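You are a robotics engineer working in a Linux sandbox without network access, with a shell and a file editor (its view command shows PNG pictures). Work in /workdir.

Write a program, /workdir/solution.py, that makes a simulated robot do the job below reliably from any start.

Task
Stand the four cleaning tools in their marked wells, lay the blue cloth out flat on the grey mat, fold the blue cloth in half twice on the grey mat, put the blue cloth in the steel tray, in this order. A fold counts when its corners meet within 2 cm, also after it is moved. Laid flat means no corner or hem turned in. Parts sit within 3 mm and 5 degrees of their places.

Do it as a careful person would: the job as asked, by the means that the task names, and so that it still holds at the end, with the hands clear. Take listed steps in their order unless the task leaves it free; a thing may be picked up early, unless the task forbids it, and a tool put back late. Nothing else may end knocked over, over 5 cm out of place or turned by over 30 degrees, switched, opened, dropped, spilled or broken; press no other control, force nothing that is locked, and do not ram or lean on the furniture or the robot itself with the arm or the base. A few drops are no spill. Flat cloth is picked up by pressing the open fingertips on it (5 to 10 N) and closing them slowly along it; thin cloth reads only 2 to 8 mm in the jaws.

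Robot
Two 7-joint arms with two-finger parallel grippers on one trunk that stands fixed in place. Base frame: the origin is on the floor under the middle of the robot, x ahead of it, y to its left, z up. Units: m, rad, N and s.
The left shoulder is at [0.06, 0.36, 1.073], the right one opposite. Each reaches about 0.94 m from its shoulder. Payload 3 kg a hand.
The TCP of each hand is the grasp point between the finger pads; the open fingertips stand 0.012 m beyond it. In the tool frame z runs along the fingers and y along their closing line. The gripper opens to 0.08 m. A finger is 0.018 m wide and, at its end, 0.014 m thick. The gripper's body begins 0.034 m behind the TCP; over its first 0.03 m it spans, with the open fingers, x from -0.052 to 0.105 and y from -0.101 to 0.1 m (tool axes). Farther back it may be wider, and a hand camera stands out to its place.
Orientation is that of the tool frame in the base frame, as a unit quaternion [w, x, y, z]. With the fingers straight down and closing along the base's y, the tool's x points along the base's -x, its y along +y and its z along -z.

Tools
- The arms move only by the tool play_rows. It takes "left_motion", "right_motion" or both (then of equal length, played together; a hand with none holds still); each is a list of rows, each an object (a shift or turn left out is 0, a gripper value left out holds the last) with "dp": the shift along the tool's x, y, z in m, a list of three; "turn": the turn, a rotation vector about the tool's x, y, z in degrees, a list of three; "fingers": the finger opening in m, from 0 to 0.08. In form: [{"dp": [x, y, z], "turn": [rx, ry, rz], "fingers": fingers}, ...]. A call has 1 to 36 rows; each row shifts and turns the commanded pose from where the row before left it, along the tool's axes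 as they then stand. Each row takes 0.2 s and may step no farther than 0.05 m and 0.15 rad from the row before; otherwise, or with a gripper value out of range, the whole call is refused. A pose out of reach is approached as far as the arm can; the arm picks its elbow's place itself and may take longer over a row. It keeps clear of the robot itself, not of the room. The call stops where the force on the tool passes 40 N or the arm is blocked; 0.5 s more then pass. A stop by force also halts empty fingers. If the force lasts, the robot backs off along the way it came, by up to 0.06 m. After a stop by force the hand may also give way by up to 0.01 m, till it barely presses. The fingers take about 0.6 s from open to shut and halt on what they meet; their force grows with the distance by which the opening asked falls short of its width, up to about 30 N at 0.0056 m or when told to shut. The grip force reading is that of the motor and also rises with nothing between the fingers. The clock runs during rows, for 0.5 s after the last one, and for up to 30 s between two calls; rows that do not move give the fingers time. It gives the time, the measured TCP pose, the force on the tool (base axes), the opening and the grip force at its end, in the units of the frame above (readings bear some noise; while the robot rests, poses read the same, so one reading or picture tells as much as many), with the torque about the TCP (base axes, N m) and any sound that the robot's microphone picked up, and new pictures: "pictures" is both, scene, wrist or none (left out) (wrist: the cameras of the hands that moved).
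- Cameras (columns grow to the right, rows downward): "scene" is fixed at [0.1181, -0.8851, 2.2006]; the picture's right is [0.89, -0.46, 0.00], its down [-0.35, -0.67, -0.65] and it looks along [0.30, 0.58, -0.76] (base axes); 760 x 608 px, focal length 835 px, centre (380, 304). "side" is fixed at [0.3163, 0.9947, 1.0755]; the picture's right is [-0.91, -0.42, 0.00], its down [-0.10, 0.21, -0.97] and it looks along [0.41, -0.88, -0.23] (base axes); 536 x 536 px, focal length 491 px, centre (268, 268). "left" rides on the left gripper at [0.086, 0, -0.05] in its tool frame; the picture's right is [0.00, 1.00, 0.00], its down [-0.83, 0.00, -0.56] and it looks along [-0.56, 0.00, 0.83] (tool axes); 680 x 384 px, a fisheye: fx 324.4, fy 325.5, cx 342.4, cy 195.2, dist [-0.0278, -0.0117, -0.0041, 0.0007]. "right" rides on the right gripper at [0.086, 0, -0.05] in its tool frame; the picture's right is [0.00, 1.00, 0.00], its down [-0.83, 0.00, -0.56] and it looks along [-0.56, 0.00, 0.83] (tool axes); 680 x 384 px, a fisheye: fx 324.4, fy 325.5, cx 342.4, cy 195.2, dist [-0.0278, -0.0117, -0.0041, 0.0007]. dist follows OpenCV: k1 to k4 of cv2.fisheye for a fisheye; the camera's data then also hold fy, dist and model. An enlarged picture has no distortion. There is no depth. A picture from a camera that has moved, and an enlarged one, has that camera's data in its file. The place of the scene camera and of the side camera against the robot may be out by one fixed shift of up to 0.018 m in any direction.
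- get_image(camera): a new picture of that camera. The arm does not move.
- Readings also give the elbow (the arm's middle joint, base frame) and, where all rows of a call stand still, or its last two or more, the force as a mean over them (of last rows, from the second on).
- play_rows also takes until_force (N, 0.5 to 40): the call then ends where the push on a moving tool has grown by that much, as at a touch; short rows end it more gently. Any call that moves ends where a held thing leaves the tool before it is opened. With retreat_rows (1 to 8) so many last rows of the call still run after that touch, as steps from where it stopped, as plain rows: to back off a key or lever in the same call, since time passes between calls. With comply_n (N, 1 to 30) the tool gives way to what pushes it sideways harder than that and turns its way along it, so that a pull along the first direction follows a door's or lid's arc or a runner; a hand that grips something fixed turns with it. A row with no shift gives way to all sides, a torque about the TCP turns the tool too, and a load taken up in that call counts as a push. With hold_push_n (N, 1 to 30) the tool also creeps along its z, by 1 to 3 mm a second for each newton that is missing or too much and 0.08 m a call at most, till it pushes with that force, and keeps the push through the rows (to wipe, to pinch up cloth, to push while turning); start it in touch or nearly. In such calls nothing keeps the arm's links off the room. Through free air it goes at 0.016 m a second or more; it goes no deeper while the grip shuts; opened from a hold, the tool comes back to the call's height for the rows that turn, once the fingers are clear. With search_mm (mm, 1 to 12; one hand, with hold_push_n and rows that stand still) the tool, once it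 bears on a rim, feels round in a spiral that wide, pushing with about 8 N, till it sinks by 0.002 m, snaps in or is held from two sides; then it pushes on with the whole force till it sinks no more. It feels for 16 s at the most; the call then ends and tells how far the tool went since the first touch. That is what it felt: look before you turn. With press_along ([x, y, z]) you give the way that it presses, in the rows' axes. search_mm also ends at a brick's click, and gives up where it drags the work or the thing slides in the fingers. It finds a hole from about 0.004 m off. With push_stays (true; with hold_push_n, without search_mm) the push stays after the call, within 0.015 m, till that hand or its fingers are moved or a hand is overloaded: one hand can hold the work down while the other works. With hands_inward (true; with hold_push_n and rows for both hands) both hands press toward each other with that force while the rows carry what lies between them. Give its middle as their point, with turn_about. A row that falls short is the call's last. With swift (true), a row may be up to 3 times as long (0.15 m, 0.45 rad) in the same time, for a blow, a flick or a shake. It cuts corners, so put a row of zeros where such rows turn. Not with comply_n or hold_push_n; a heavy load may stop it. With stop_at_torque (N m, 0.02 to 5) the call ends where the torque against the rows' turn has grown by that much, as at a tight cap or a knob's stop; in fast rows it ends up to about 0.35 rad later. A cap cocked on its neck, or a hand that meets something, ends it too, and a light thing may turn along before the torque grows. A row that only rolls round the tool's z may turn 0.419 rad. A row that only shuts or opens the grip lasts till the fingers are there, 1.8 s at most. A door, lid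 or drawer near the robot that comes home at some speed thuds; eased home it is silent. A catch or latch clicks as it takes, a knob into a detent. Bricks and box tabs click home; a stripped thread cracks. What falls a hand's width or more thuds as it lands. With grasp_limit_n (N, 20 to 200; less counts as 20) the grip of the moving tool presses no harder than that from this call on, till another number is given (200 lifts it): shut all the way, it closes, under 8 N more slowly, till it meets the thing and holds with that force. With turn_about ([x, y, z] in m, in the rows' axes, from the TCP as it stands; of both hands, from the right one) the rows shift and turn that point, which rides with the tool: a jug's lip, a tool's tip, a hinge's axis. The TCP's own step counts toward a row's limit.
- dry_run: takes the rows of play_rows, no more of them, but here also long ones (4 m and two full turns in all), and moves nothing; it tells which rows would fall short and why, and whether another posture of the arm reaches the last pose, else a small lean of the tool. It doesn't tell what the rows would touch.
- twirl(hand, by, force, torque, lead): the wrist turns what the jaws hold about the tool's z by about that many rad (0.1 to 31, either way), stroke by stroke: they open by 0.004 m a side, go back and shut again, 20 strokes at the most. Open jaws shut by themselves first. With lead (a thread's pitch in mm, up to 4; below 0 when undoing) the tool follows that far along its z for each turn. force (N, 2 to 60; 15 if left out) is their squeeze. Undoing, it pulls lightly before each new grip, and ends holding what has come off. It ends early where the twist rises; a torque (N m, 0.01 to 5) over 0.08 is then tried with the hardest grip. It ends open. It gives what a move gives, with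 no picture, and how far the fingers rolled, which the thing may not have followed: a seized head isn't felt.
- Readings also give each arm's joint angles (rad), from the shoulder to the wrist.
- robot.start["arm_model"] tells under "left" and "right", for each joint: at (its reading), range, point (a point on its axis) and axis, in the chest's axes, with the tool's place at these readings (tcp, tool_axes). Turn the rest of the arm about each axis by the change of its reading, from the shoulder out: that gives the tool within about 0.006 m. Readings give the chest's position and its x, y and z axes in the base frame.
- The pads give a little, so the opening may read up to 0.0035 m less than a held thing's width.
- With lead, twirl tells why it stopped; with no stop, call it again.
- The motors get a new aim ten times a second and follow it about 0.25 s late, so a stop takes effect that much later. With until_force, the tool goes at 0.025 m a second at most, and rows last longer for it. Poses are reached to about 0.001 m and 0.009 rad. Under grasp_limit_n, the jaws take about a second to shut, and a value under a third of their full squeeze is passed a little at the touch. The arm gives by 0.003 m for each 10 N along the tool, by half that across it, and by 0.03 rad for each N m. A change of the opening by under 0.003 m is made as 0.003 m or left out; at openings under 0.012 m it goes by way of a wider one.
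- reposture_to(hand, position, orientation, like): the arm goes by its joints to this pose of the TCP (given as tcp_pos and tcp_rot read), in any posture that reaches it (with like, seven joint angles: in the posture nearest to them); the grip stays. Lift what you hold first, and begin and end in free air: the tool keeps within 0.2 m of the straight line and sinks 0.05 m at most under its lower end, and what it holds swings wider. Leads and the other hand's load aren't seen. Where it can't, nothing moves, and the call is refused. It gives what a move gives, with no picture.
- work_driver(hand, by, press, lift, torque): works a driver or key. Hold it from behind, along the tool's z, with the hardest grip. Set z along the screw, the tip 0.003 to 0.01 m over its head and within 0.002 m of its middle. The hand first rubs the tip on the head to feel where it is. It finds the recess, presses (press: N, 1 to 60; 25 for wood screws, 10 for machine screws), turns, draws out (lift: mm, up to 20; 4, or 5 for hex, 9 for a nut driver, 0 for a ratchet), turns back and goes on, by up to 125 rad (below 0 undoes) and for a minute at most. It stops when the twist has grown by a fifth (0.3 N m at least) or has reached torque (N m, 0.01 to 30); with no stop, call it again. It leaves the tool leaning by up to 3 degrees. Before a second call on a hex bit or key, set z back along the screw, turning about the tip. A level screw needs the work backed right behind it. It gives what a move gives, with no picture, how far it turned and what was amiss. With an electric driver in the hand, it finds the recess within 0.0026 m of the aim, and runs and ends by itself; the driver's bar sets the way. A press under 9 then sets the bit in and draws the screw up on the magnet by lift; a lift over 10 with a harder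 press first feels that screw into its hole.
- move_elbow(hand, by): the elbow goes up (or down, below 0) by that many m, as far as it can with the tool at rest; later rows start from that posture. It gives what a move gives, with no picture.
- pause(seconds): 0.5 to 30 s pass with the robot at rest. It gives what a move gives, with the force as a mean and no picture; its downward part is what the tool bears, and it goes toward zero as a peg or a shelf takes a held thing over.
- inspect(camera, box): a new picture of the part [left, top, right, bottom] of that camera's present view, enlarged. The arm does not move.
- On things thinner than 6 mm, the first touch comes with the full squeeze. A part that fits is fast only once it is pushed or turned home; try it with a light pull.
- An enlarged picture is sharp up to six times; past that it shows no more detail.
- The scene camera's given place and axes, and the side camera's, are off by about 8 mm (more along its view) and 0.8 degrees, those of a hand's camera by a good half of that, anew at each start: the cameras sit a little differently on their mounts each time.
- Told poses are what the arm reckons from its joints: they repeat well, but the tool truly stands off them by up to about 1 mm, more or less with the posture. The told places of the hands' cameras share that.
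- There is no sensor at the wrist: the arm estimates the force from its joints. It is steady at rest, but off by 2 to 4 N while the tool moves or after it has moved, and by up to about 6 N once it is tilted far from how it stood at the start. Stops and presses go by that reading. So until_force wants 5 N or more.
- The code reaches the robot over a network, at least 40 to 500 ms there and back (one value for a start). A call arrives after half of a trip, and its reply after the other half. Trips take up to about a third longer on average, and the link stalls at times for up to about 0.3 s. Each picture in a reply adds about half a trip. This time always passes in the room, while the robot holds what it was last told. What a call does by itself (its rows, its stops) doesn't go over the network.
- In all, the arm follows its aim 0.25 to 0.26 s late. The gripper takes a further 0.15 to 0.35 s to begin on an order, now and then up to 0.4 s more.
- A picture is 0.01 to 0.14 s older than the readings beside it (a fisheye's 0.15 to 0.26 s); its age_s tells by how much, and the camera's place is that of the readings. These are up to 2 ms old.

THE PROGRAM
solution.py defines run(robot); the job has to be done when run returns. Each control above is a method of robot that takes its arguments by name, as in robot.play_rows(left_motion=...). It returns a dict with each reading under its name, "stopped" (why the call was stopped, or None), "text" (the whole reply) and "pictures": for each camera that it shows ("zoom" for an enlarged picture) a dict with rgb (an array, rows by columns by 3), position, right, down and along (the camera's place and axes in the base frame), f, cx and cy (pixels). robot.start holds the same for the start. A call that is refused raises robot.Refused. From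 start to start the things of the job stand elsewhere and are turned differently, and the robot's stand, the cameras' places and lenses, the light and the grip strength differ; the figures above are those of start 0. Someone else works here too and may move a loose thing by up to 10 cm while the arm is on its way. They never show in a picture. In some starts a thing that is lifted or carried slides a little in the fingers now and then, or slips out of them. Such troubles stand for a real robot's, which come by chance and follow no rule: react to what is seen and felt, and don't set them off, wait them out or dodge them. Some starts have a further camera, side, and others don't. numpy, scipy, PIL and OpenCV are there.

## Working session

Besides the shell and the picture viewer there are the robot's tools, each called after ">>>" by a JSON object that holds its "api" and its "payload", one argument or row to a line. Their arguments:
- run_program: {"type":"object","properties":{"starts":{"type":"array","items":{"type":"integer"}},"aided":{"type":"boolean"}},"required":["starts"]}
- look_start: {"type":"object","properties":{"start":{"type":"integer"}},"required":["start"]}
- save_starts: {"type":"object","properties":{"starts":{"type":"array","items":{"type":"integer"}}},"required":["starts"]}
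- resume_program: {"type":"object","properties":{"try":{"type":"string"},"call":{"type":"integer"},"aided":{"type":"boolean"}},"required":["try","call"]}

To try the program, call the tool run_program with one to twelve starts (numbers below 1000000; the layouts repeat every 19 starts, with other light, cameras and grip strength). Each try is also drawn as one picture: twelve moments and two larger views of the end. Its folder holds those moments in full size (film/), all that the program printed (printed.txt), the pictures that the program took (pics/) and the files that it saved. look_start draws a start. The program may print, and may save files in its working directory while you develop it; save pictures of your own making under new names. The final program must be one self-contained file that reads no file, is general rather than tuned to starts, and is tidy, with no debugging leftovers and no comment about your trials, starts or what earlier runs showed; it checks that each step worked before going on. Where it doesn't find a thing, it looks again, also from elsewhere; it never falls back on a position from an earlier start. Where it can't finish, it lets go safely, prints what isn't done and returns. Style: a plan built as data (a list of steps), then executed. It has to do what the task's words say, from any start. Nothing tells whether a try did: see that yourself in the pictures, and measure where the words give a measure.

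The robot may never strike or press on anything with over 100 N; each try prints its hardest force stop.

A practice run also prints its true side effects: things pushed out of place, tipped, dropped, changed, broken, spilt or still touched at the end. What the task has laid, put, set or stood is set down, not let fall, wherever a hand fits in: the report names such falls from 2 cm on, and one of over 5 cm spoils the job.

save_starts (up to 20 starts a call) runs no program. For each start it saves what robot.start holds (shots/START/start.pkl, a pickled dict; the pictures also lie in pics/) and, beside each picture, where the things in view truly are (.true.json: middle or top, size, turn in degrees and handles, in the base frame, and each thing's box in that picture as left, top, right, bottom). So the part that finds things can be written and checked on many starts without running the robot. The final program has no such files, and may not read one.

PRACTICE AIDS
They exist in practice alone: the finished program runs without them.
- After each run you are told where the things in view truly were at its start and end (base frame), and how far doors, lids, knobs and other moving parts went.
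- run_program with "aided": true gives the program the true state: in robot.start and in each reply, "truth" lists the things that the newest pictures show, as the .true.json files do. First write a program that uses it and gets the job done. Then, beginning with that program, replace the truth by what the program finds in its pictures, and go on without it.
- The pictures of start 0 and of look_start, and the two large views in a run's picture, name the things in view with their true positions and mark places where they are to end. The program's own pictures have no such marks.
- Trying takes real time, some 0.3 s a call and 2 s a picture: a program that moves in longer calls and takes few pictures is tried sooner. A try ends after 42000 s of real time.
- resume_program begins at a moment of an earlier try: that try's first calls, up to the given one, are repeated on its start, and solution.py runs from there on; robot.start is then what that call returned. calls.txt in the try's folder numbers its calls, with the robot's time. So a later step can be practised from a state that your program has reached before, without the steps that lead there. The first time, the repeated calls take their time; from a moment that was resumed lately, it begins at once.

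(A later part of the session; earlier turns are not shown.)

View /workdir/runs/087_start237/film.png

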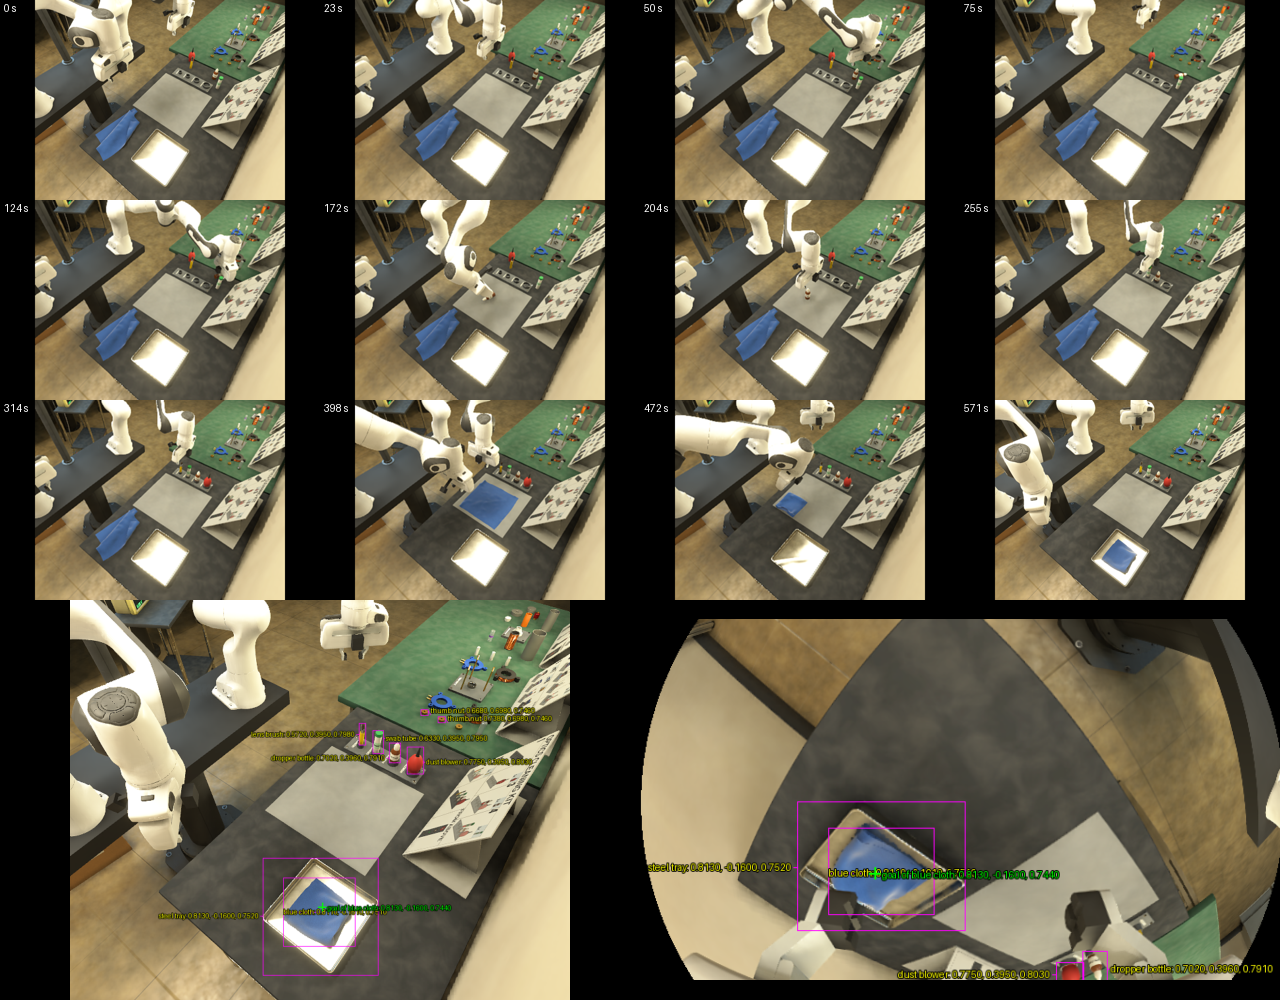

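View /workdir/dev/o.jpg

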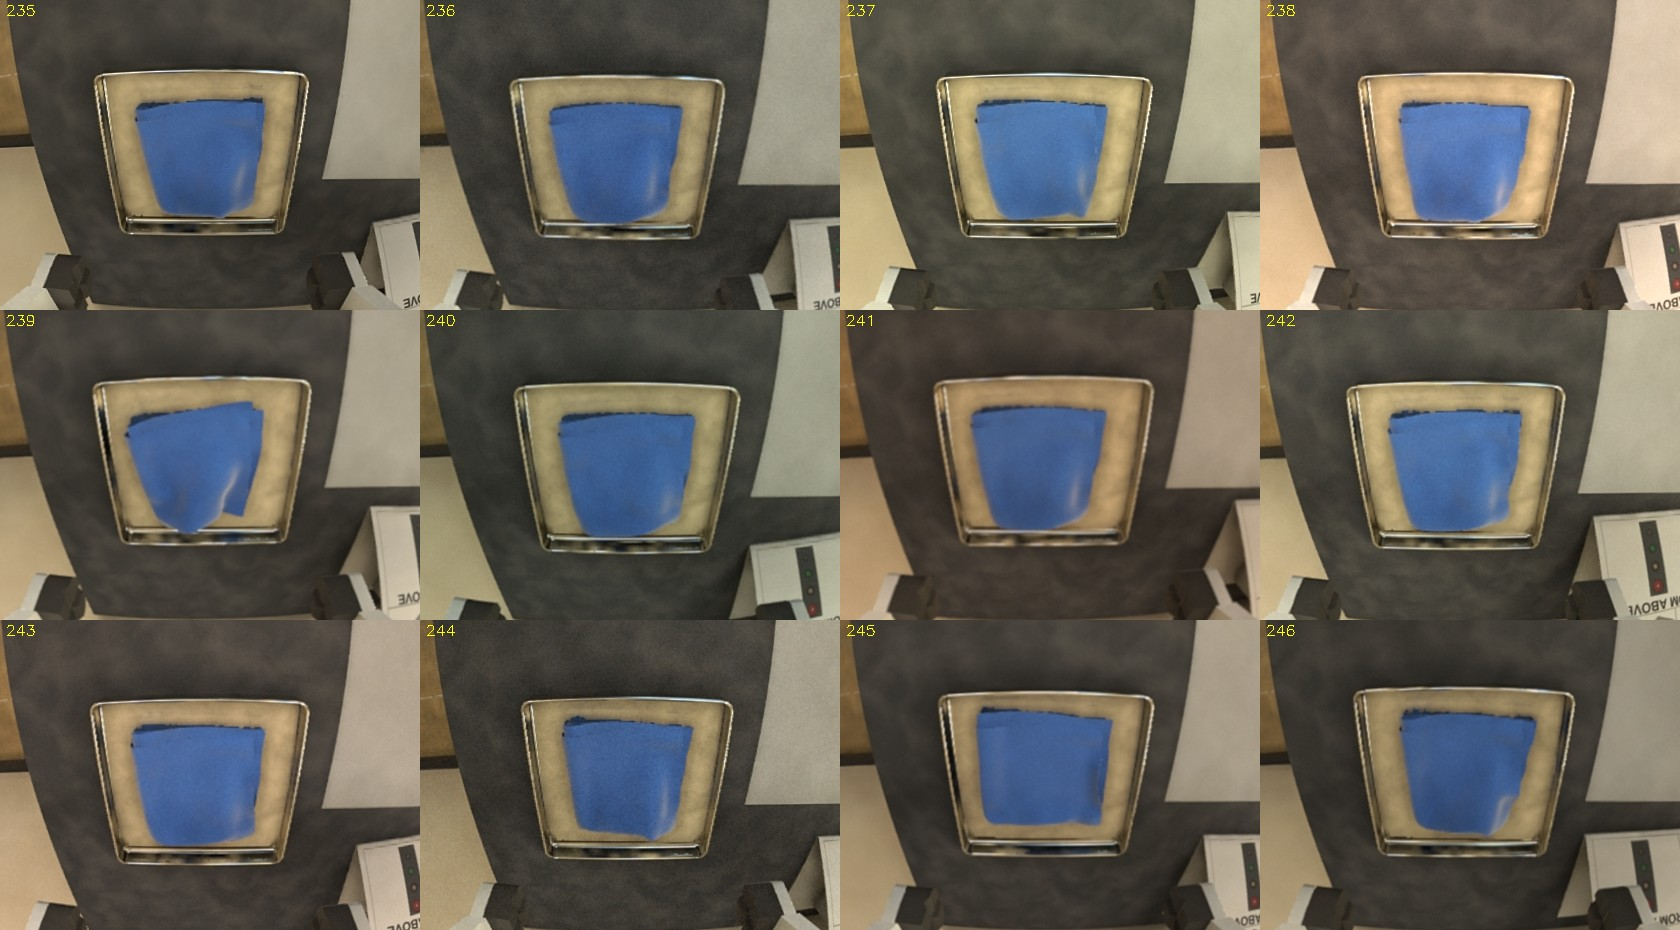

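View /workdir/runs/087_start235/film.png

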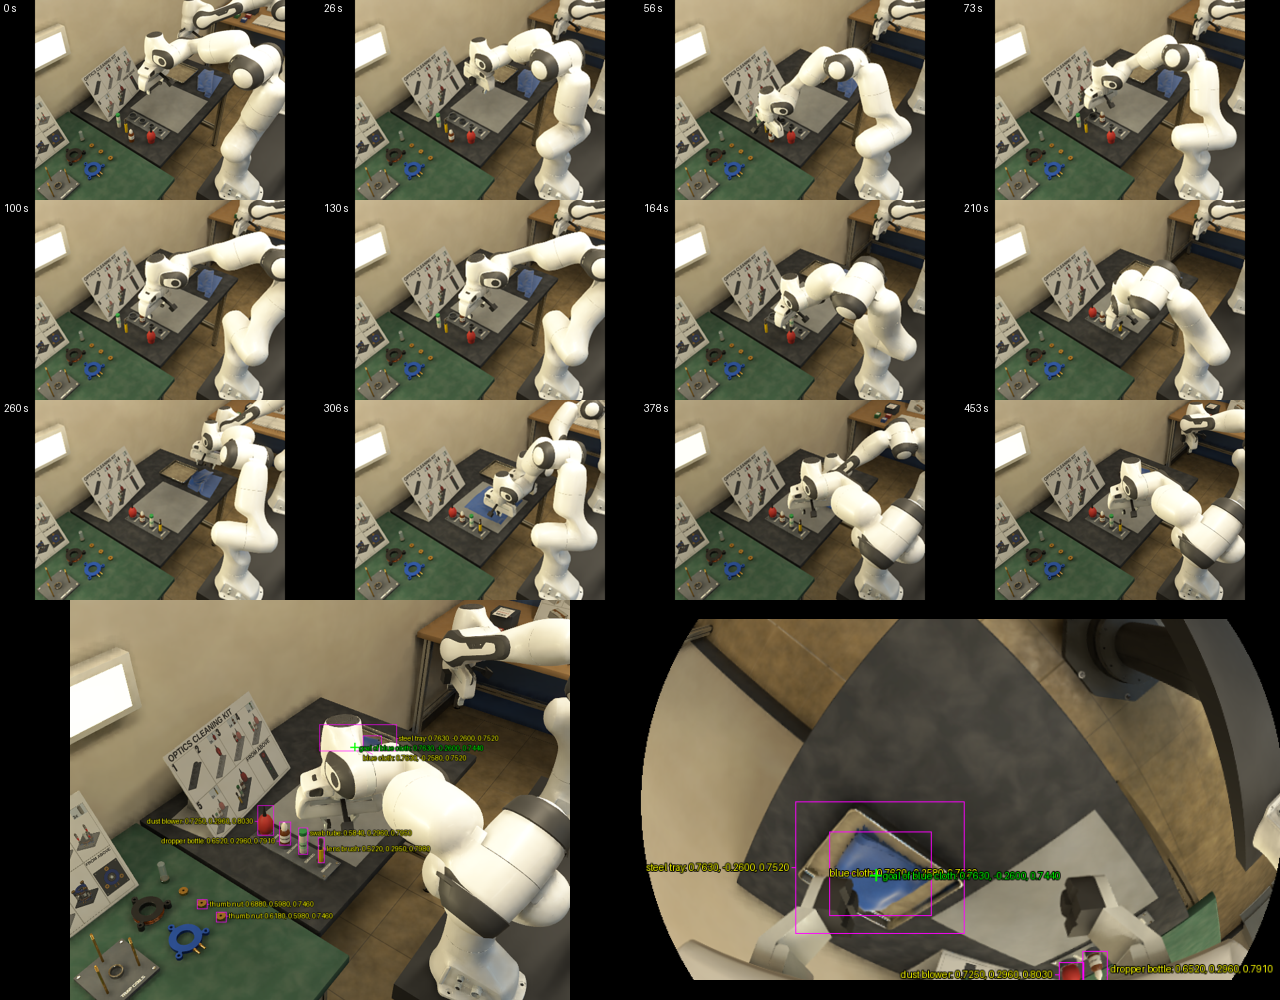

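>>> {"api": "run_program", "payload": {
  "starts": [247,248,249,250,251,252,253,1000,2001,30002,400003,500004]
}}

```text
start 247: the program ran to its end; ended at 410 s after 199 calls; force stops 0; side effects: none; picture: runs/088_start247/film.png
truly, at the start (base frame, m): dust blower middle [0.562, 0.526, 0.797], turned 94.0 degrees; dropper bottle middle [0.863, 0.533, 0.785], turned 16.0 degrees; swab tube middle [0.635, 0.5, 0.789], turned -106.0 degrees; lens brush middle [0.76, 0.489, 0.791], turned -67.0 degrees; blue cloth middle [0.635, -0.203, 0.746], its own corners [[0.568, -0.313, 0.741], [0.723, -0.351, 0.741], [0.626, -0.121, 0.749], [0.561, -0.05, 0.741]], 51% lying open; grey mat top [0.718, 0.165, 0.742], turned -90.0 degrees; steel tray top [0.863, -0.16, 0.744], turned -90.0 degrees; steel tray middle [0.863, -0.16, 0.752], turned -90.0 degrees
truly, at the end (base frame, m): dust blower middle [0.826, 0.394, 0.803], turned 94.0 degrees; dropper bottle middle [0.753, 0.394, 0.791], turned 137.0 degrees; swab tube middle [0.684, 0.395, 0.795], turned -106.0 degrees; lens brush middle [0.622, 0.394, 0.798], turned 24.0 degrees; blue cloth middle [0.864, -0.164, 0.752], its own corners [[0.803, -0.1, 0.745], [0.807, -0.102, 0.746], [0.8, -0.094, 0.747], [0.801, -0.107, 0.748]], 25% lying open; grey mat top [0.718, 0.165, 0.742], turned -90.0 degrees; steel tray top [0.863, -0.16, 0.744], turned -90.0 degrees; thumb nut middle [0.718, 0.698, 0.746], turned 90.0 degrees; steel tray middle [0.863, -0.16, 0.752], turned -90.0 degrees; thumb nut middle [0.788, 0.698, 0.746], turned 90.0 degrees
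The job is done.

start 248: the program ran to its end; ended at 402 s after 202 calls; force stops 0; side effects: none; picture: runs/088_start248/film.png
truly, at the start (base frame, m): dust blower middle [0.792, 0.563, 0.797], turned 124.0 degrees; dropper bottle middle [0.695, 0.59, 0.785], turned -121.0 degrees; swab tube middle [0.73, 0.542, 0.789], turned -91.0 degrees; lens brush middle [0.693, 0.522, 0.791], turned -84.0 degrees; blue cloth middle [0.565, -0.153, 0.746], its own corners [[0.492, -0.259, 0.741], [0.645, -0.306, 0.741], [0.561, -0.072, 0.749], [0.501, 0.004, 0.741]], 51% lying open; grey mat top [0.668, 0.215, 0.742], turned -90.0 degrees; steel tray top [0.813, -0.11, 0.744], turned -90.0 degrees; thumb nut middle [0.668, 0.748, 0.746], turned 90.0 degrees
truly, at the end (base frame, m): dust blower middle [0.775, 0.445, 0.803], turned 124.0 degrees; dropper bottle middle [0.701, 0.446, 0.791], turned -121.0 degrees; swab tube middle [0.633, 0.445, 0.795], turned -77.0 degrees; lens brush middle [0.572, 0.445, 0.798], turned 6.0 degrees; blue cloth middle [0.812, -0.106, 0.752], its own corners [[0.749, -0.045, 0.754], [0.751, -0.046, 0.754], [0.745, -0.045, 0.757], [0.745, -0.058, 0.754]], 25% lying open; grey mat top [0.668, 0.215, 0.742], turned -90.0 degrees; steel tray top [0.813, -0.11, 0.744], turned -90.0 degrees; thumb nut middle [0.668, 0.748, 0.746], turned 90.0 degrees; steel tray middle [0.813, -0.11, 0.752], turned -90.0 degrees; thumb nut middle [0.738, 0.748, 0.746], turned 90.0 degrees
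The job is done.

start 249: the program ran to its end; ended at 409 s after 196 calls; force stops 0; side effects: none; picture: runs/088_start249/film.png
truly, at the start (base frame, m): dust blower middle [0.591, 0.404, 0.797], turned 59.0 degrees; dropper bottle middle [0.826, 0.402, 0.785], turned -64.0 degrees; swab tube middle [0.75, 0.365, 0.789], turned -91.0 degrees; lens brush middle [0.688, 0.413, 0.791], turned -91.0 degrees; blue cloth middle [0.591, -0.299, 0.746], its own corners [[0.503, -0.394, 0.741], [0.647, -0.462, 0.741], [0.598, -0.218, 0.75], [0.55, -0.134, 0.741]], 50% lying open; grey mat top [0.718, 0.065, 0.742], turned -90.0 degrees; steel tray top [0.863, -0.26, 0.744], turned -90.0 degrees; steel tray middle [0.863, -0.26, 0.752], turned -90.0 degrees; thumb nut middle [0.718, 0.598, 0.746], turned 90.0 degrees
truly, at the end (base frame, m): dust blower middle [0.826, 0.295, 0.803], turned 59.0 degrees; dropper bottle middle [0.752, 0.296, 0.791], turned -34.0 degrees; swab tube middle [0.684, 0.296, 0.795], turned -76.0 degrees; lens brush middle [0.622, 0.296, 0.798], turned -31.0 degrees; blue cloth middle [0.862, -0.263, 0.753], its own corners [[0.798, -0.197, 0.746], [0.801, -0.199, 0.747], [0.795, -0.196, 0.748], [0.799, -0.21, 0.749]], 25% lying open; grey mat top [0.718, 0.065, 0.742], turned -90.0 degrees; steel tray top [0.863, -0.26, 0.744], turned -90.0 degrees; thumb nut middle [0.718, 0.598, 0.746], turned 90.0 degrees; steel tray middle [0.863, -0.26, 0.752], turned -90.0 degrees; thumb nut middle [0.788, 0.598, 0.746], turned 90.0 degrees
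The job is done.

start 250: the program ran to its end; ended at 398 s after 197 calls; force stops 0; side effects: none; picture: runs/088_start250/film.png
truly, at the start (base frame, m): dust blower middle [0.575, 0.518, 0.797], turned 129.0 degrees; dropper bottle middle [0.842, 0.517, 0.785], turned 152.0 degrees; swab tube middle [0.763, 0.512, 0.789], turned -84.0 degrees; lens brush middle [0.635, 0.493, 0.791], turned -96.0 degrees; blue cloth middle [0.601, -0.191, 0.746], its own corners [[0.514, -0.286, 0.741], [0.659, -0.353, 0.741], [0.609, -0.109, 0.749], [0.559, -0.026, 0.741]], 51% lying open; grey mat top [0.718, 0.165, 0.742], turned -90.0 degrees; steel tray top [0.863, -0.16, 0.744], turned -90.0 degrees; steel tray middle [0.863, -0.16, 0.752], turned -90.0 degrees
truly, at the end (base frame, m): dust blower middle [0.826, 0.396, 0.803], turned 129.0 degrees; dropper bottle middle [0.751, 0.395, 0.791], turned -132.0 degrees; swab tube middle [0.684, 0.395, 0.795], turned -84.0 degrees; lens brush middle [0.622, 0.395, 0.798], turned -66.0 degrees; blue cloth middle [0.865, -0.162, 0.751], its own corners [[0.786, -0.114, 0.745], [0.792, -0.116, 0.746], [0.792, -0.098, 0.745], [0.794, -0.117, 0.747]], 27% lying open; grey mat top [0.718, 0.165, 0.742], turned -90.0 degrees; steel tray top [0.863, -0.16, 0.744], turned -90.0 degrees; thumb nut middle [0.718, 0.698, 0.746], turned 90.0 degrees; steel tray middle [0.863, -0.16, 0.752], turned -90.0 degrees; thumb nut middle [0.788, 0.698, 0.746], turned 90.0 degrees
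The job is done.

start 251: the program ran to its end; ended at 404 s after 202 calls; force stops 0; side effects: none; picture: runs/088_start251/film.png
truly, at the start (base frame, m): dust blower middle [0.569, 0.405, 0.797], turned 84.0 degrees; dropper bottle middle [0.563, 0.329, 0.785], turned 33.0 degrees; swab tube middle [0.782, 0.366, 0.789], turned -86.0 degrees; lens brush middle [0.655, 0.413, 0.791], turned -71.0 degrees; blue cloth middle [0.621, -0.3, 0.746], its own corners [[0.561, -0.414, 0.741], [0.718, -0.443, 0.741], [0.607, -0.22, 0.749], [0.539, -0.152, 0.741]], 51% lying open; grey mat top [0.718, 0.065, 0.742], turned -90.0 degrees; steel tray top [0.863, -0.26, 0.744], turned -90.0 degrees
truly, at the end (base frame, m): dust blower middle [0.825, 0.296, 0.803], turned 83.0 degrees; dropper bottle middle [0.752, 0.295, 0.791], turned 34.0 degrees; swab tube middle [0.685, 0.295, 0.795], turned -86.0 degrees; lens brush middle [0.622, 0.295, 0.798], turned -41.0 degrees; blue cloth middle [0.862, -0.259, 0.752], its own corners [[0.797, -0.195, 0.747], [0.799, -0.196, 0.748], [0.795, -0.193, 0.749], [0.797, -0.207, 0.749]], 25% lying open; grey mat top [0.718, 0.065, 0.742], turned -90.0 degrees; steel tray top [0.863, -0.26, 0.744], turned -90.0 degrees; steel tray middle [0.863, -0.26, 0.752], turned -90.0 degrees; thumb nut middle [0.788, 0.598, 0.746], turned 90.0 degrees
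The job is done.

start 252: the program ran to its end; ended at 426 s after 217 calls; force stops 0; side effects: none; picture: runs/088_start252/film.png
truly, at the start (base frame, m): dust blower middle [0.397, 0.436, 0.797], turned -87.0 degrees; dropper bottle middle [0.774, 0.473, 0.785], turned 68.0 degrees; swab tube middle [0.562, 0.49, 0.789], turned -58.0 degrees; lens brush middle [0.464, 0.42, 0.791], turned -97.0 degrees; blue cloth middle [0.434, -0.216, 0.746], its own corners [[0.363, -0.328, 0.741], [0.521, -0.365, 0.741], [0.426, -0.135, 0.749], [0.362, -0.062, 0.741]], 51% lying open; grey mat top [0.568, 0.115, 0.742], turned -90.0 degrees; steel tray top [0.713, -0.21, 0.744], turned -90.0 degrees; thumb nut middle [0.568, 0.648, 0.746], turned 90.0 degrees; thumb nut middle [0.638, 0.648, 0.746], turned 90.0 degrees; thumb nut middle [0.708, 0.648, 0.746], turned 90.0 degrees; steel tray middle [0.713, -0.21, 0.752], turned -90.0 degrees; glass trap chamber middle [0.783, 0.648, 0.775], turned -90.0 degrees; leaflet middle [0.918, 0.24, 0.873], turned -92.0 degrees; cooling plate middle [0.593, 0.747, 0.745], turned -90.0 degrees
truly, at the end (base frame, m): dust blower middle [0.675, 0.345, 0.803], turned -87.0 degrees; dropper bottle middle [0.602, 0.345, 0.791], turned 68.0 degrees; swab tube middle [0.534, 0.345, 0.795], turned -57.0 degrees; lens brush middle [0.471, 0.345, 0.798], turned -82.0 degrees; blue cloth middle [0.706, -0.21, 0.747], its own corners [[0.645, -0.147, 0.745], [0.649, -0.152, 0.746], [0.641, -0.14, 0.745], [0.642, -0.149, 0.748]], 28% lying open; grey mat top [0.568, 0.115, 0.742], turned -90.0 degrees; steel tray top [0.713, -0.21, 0.744], turned -90.0 degrees; thumb nut middle [0.568, 0.648, 0.746], turned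 90.0 degrees; steel tray middle [0.713, -0.21, 0.752], turned -90.0 degrees; thumb nut middle [0.638, 0.648, 0.746], turned 90.0 degrees
The job is done.

start 253: the program ran to its end; ended at 400 s after 200 calls; force stops 0; side effects: none; picture: runs/088_start253/film.png
truly, at the start (base frame, m): dust blower middle [0.577, 0.46, 0.797], turned 70.0 degrees; dropper bottle middle [0.649, 0.496, 0.785], turned -121.0 degrees; swab tube middle [0.854, 0.47, 0.789], turned -86.0 degrees; lens brush middle [0.751, 0.453, 0.791], turned -117.0 degrees; blue cloth middle [0.628, -0.226, 0.746], its own corners [[0.56, -0.337, 0.741], [0.716, -0.374, 0.741], [0.619, -0.144, 0.749], [0.555, -0.073, 0.741]], 52% lying open; grey mat top [0.768, 0.115, 0.742], turned -90.0 degrees; steel tray top [0.913, -0.21, 0.744], turned -90.0 degrees
truly, at the end (base frame, m): dust blower middle [0.875, 0.346, 0.803], turned 70.0 degrees; dropper bottle middle [0.802, 0.346, 0.791], turned -61.0 degrees; swab tube middle [0.735, 0.345, 0.795], turned -26.0 degrees; lens brush middle [0.672, 0.345, 0.798], turned -57.0 degrees; blue cloth middle [0.891, -0.211, 0.747], its own corners [[0.827, -0.149, 0.745], [0.83, -0.151, 0.746], [0.826, -0.143, 0.746], [0.827, -0.152, 0.748]], 26% lying open; grey mat top [0.768, 0.115, 0.742], turned -90.0 degrees; steel tray top [0.913, -0.21, 0.744], turned -90.0 degrees; thumb nut middle [0.768, 0.648, 0.746], turned 90.0 degrees; steel tray middle [0.913, -0.21, 0.752], turned -90.0 degrees; thumb nut middle [0.838, 0.648, 0.746], turned 90.0 degrees
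The job is done.

start 1000: the program ran to its end; ended at 497 s after 245 calls; force stops 0; side effects: none; picture: runs/088_start1000/film.png
truly, at the start (base frame, m): dust blower middle [0.453, 0.434, 0.797], turned -16.0 degrees; dropper bottle middle [0.854, 0.445, 0.785], turned -27.0 degrees; swab tube middle [0.583, 0.458, 0.789], turned -114.0 degrees; lens brush middle [0.531, 0.451, 0.791], turned -123.0 degrees; blue cloth middle [0.454, -0.252, 0.746], its own corners [[0.364, -0.344, 0.741], [0.506, -0.416, 0.741], [0.465, -0.171, 0.749], [0.418, -0.086, 0.741]], 51% lying open; grey mat top [0.568, 0.115, 0.742], turned -90.0 degrees; steel tray top [0.713, -0.21, 0.744], turned -90.0 degrees; thumb nut middle [0.568, 0.648, 0.746], turned 90.0 degrees; steel tray middle [0.713, -0.21, 0.752], turned -90.0 degrees; thumb nut middle [0.638, 0.648, 0.746], turned 90.0 degrees; thumb nut middle [0.708, 0.648, 0.746], turned 90.0 degrees
truly, at the end (base frame, m): dust blower middle [0.675, 0.345, 0.803], turned -16.0 degrees; dropper bottle middle [0.601, 0.345, 0.791], turned 40.0 degrees; swab tube middle [0.534, 0.345, 0.795], turned -114.0 degrees; lens brush middle [0.471, 0.345, 0.798], turned -63.0 degrees; blue cloth middle [0.707, -0.208, 0.751], its own corners [[0.646, -0.138, 0.749], [0.65, -0.141, 0.75], [0.647, -0.143, 0.75], [0.647, -0.151, 0.75]], 25% lying open; grey mat top [0.568, 0.115, 0.742], turned -90.0 degrees; steel tray top [0.713, -0.21, 0.744], turned -90.0 degrees; thumb nut middle [0.568, 0.648, 0.746], turned 90.0 degrees; steel tray middle [0.713, -0.21, 0.752], turned -90.0 degrees
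Trouble: stopped in row 12 (left hand): the held thing left the tool; the commanded pose is now the measured one
Trouble: stopped in row 3 (left hand): the held thing left the tool; the commanded pose is now the measured one
The job is done.

start 2001: the program ran to its end; ended at 523 s after 271 calls; force stops 1, the hardest at 40 N; side effects: none; picture: runs/088_start2001/film.png
truly, at the start (base frame, m): dust blower middle [0.578, 0.46, 0.797], turned 70.0 degrees; dropper bottle middle [0.649, 0.495, 0.785], turned -121.0 degrees; swab tube middle [0.854, 0.47, 0.789], turned -86.0 degrees; lens brush middle [0.752, 0.453, 0.791], turned -117.0 degrees; blue cloth middle [0.628, -0.226, 0.746], its own corners [[0.56, -0.337, 0.741], [0.715, -0.374, 0.741], [0.619, -0.145, 0.749], [0.555, -0.073, 0.741]], 52% lying open; grey mat top [0.768, 0.115, 0.742], turned -90.0 degrees; steel tray top [0.913, -0.21, 0.744], turned -90.0 degrees; steel tray middle [0.913, -0.21, 0.752], turned -90.0 degrees
truly, at the end (base frame, m): dust blower middle [0.876, 0.346, 0.803], turned 70.0 degrees; dropper bottle middle [0.802, 0.345, 0.791], turned -65.0 degrees; swab tube middle [0.733, 0.345, 0.795], turned -25.0 degrees; lens brush middle [0.704, 0.36, 0.754], turned -14.0 degrees; blue cloth middle [0.628, -0.226, 0.746], its own corners [[0.56, -0.337, 0.741], [0.715, -0.374, 0.741], [0.619, -0.145, 0.749], [0.555, -0.073, 0.741]], 52% lying open; grey mat top [0.768, 0.115, 0.742], turned -90.0 degrees; steel tray top [0.913, -0.21, 0.744], turned -90.0 degrees; thumb nut middle [0.768, 0.648, 0.746], turned 90.0 degrees; thumb nut middle [0.838, 0.648, 0.746], turned 90.0 degrees; thumb nut middle [0.908, 0.648, 0.746], turned 90.0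 degrees; leaflet middle [1.075, 0.167, 0.873], turned -90.0 degrees; glass trap chamber middle [0.983, 0.648, 0.775], turned -90.0 degrees
Trouble: stopped in row 7 (left hand): the held thing left the tool; the commanded pose is now the measured one
Trouble: stopped in row 2 (left hand): the force on the tool passed its limit at 40 N (the readings are from after the stop); the commanded pose is now the measured one
Trouble: there is no room to take the fallen lens brush
Trouble: there is no room to take the fallen lens brush
Trouble: there is no room to take the fallen lens brush
Trouble: there is no room to take the fallen lens brush
Trouble: there is no room to take the fallen lens brush
Trouble: there is no room to take the fallen lens brush
Trouble: there is no room to take the fallen lens brush
Trouble: there is no room to take the fallen lens brush
Not done: stand the four tools in their wells
Not done: set the right camera by the mat
Not done: lay the cloth out flat on the mat
Not done: fold the cloth in half
Not done: fold the cloth in half again
Not done: press the corners together
Not done: slide the cloth to the bench's edge
Not done: let its open corner stand out there
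Not done: put the cloth in the tray
Not done: leave the cloth folded inside the tray, with the hands clear

start 30002: the program ran to its end; ended at 423 s after 203 calls; force stops 0; side effects: none; picture: runs/088_start30002/film.png
truly, at the start (base frame, m): dust blower middle [0.792, 0.563, 0.797], turned 124.0 degrees; dropper bottle middle [0.695, 0.59, 0.785], turned -121.0 degrees; swab tube middle [0.73, 0.542, 0.789], turned -91.0 degrees; lens brush middle [0.693, 0.522, 0.791], turned -84.0 degrees; blue cloth middle [0.565, -0.153, 0.746], its own corners [[0.492, -0.259, 0.741], [0.645, -0.306, 0.741], [0.561, -0.072, 0.749], [0.501, 0.004, 0.741]], 51% lying open; grey mat top [0.668, 0.215, 0.742], turned -90.0 degrees; steel tray top [0.813, -0.11, 0.744], turned -90.0 degrees; steel tray middle [0.813, -0.11, 0.752], turned -90.0 degrees
truly, at the end (base frame, m): dust blower middle [0.776, 0.446, 0.803], turned 124.0 degrees; dropper bottle middle [0.702, 0.445, 0.791], turned -121.0 degrees; swab tube middle [0.634, 0.444, 0.795], turned -77.0 degrees; lens brush middle [0.571, 0.445, 0.798], turned 6.0 degrees; blue cloth middle [0.811, -0.11, 0.752], its own corners [[0.748, -0.044, 0.745], [0.749, -0.045, 0.746], [0.744, -0.044, 0.746], [0.747, -0.057, 0.748]], 25% lying open; grey mat top [0.668, 0.215, 0.742], turned -90.0 degrees; steel tray top [0.813, -0.11, 0.744], turned -90.0 degrees; thumb nut middle [0.668, 0.748, 0.746], turned 90.0 degrees; steel tray middle [0.813, -0.11, 0.752], turned -90.0 degrees; thumb nut middle [0.738, 0.748, 0.746], turned 90.0 degrees
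The job is done.

start 400003: the program ran to its end; ended at 458 s after 205 calls; force stops 0; side effects: none; picture: runs/088_start400003/film.png
truly, at the start (base frame, m): dust blower middle [0.574, 0.466, 0.797], turned -130.0 degrees; dropper bottle middle [0.662, 0.485, 0.785], turned -38.0 degrees; swab tube middle [0.71, 0.428, 0.789], turned -74.0 degrees; lens brush middle [0.731, 0.468, 0.791], turned -92.0 degrees; blue cloth middle [0.546, -0.241, 0.746], its own corners [[0.464, -0.341, 0.741], [0.613, -0.4, 0.741], [0.55, -0.159, 0.749], [0.495, -0.079, 0.741]], 51% lying open; grey mat top [0.668, 0.115, 0.742], turned -90.0 degrees; steel tray top [0.813, -0.21, 0.744], turned -90.0 degrees; steel tray middle [0.813, -0.21, 0.752], turned -90.0 degrees; thumb nut middle [0.668, 0.648, 0.746], turned 90.0 degrees
truly, at the end (base frame, m): dust blower middle [0.775, 0.345, 0.803], turned -129.0 degrees; dropper bottle middle [0.702, 0.345, 0.791], turned 98.0 degrees; swab tube middle [0.634, 0.345, 0.795], turned -74.0 degrees; lens brush middle [0.572, 0.345, 0.798], turned -77.0 degrees; blue cloth middle [0.81, -0.213, 0.748], its own corners [[0.748, -0.144, 0.746], [0.749, -0.144, 0.747], [0.747, -0.141, 0.748], [0.75, -0.156, 0.749]], 26% lying open; grey mat top [0.668, 0.115, 0.742], turned -90.0 degrees; steel tray top [0.813, -0.21, 0.744], turned -90.0 degrees; thumb nut middle [0.668, 0.648, 0.746], turned 90.0 degrees; steel tray middle [0.813, -0.21, 0.752], turned -90.0 degrees; thumb nut middle [0.738, 0.648, 0.746], turned 90.0 degrees
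The job is done.

start 500004: the program ran to its end; ended at 389 s after 199 calls; force stops 0; side effects: none; picture: runs/088_start500004/film.png
truly, at the start (base frame, m): dust blower middle [0.562, 0.526, 0.797], turned 94.0 degrees; dropper bottle middle [0.863, 0.533, 0.785], turned 16.0 degrees; swab tube middle [0.635, 0.5, 0.789], turned -106.0 degrees; lens brush middle [0.76, 0.489, 0.791], turned -67.0 degrees; blue cloth middle [0.635, -0.203, 0.746], its own corners [[0.568, -0.313, 0.741], [0.723, -0.351, 0.741], [0.626, -0.121, 0.749], [0.561, -0.05, 0.741]], 51% lying open; grey mat top [0.718, 0.165, 0.742], turned -90.0 degrees; steel tray top [0.863, -0.16, 0.744], turned -90.0 degrees
truly, at the end (base frame, m): dust blower middle [0.825, 0.396, 0.803], turned 95.0 degrees; dropper bottle middle [0.752, 0.395, 0.791], turned 151.0 degrees; swab tube middle [0.684, 0.395, 0.795], turned -106.0 degrees; lens brush middle [0.623, 0.395, 0.797], turned 23.0 degrees; blue cloth middle [0.863, -0.159, 0.754], its own corners [[0.798, -0.101, 0.756], [0.801, -0.101, 0.756], [0.798, -0.095, 0.759], [0.796, -0.108, 0.757]], 23% lying open; grey mat top [0.718, 0.165, 0.742], turned -90.0 degrees; steel tray top [0.863, -0.16, 0.744], turned -90.0 degrees; thumb nut middle [0.718, 0.698, 0.746], turned 90.0 degrees; steel tray middle [0.863, -0.16, 0.752], turned -90.0 degrees; thumb nut middle [0.788, 0.698, 0.746], turned 90.0 degrees
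The job is done.
```

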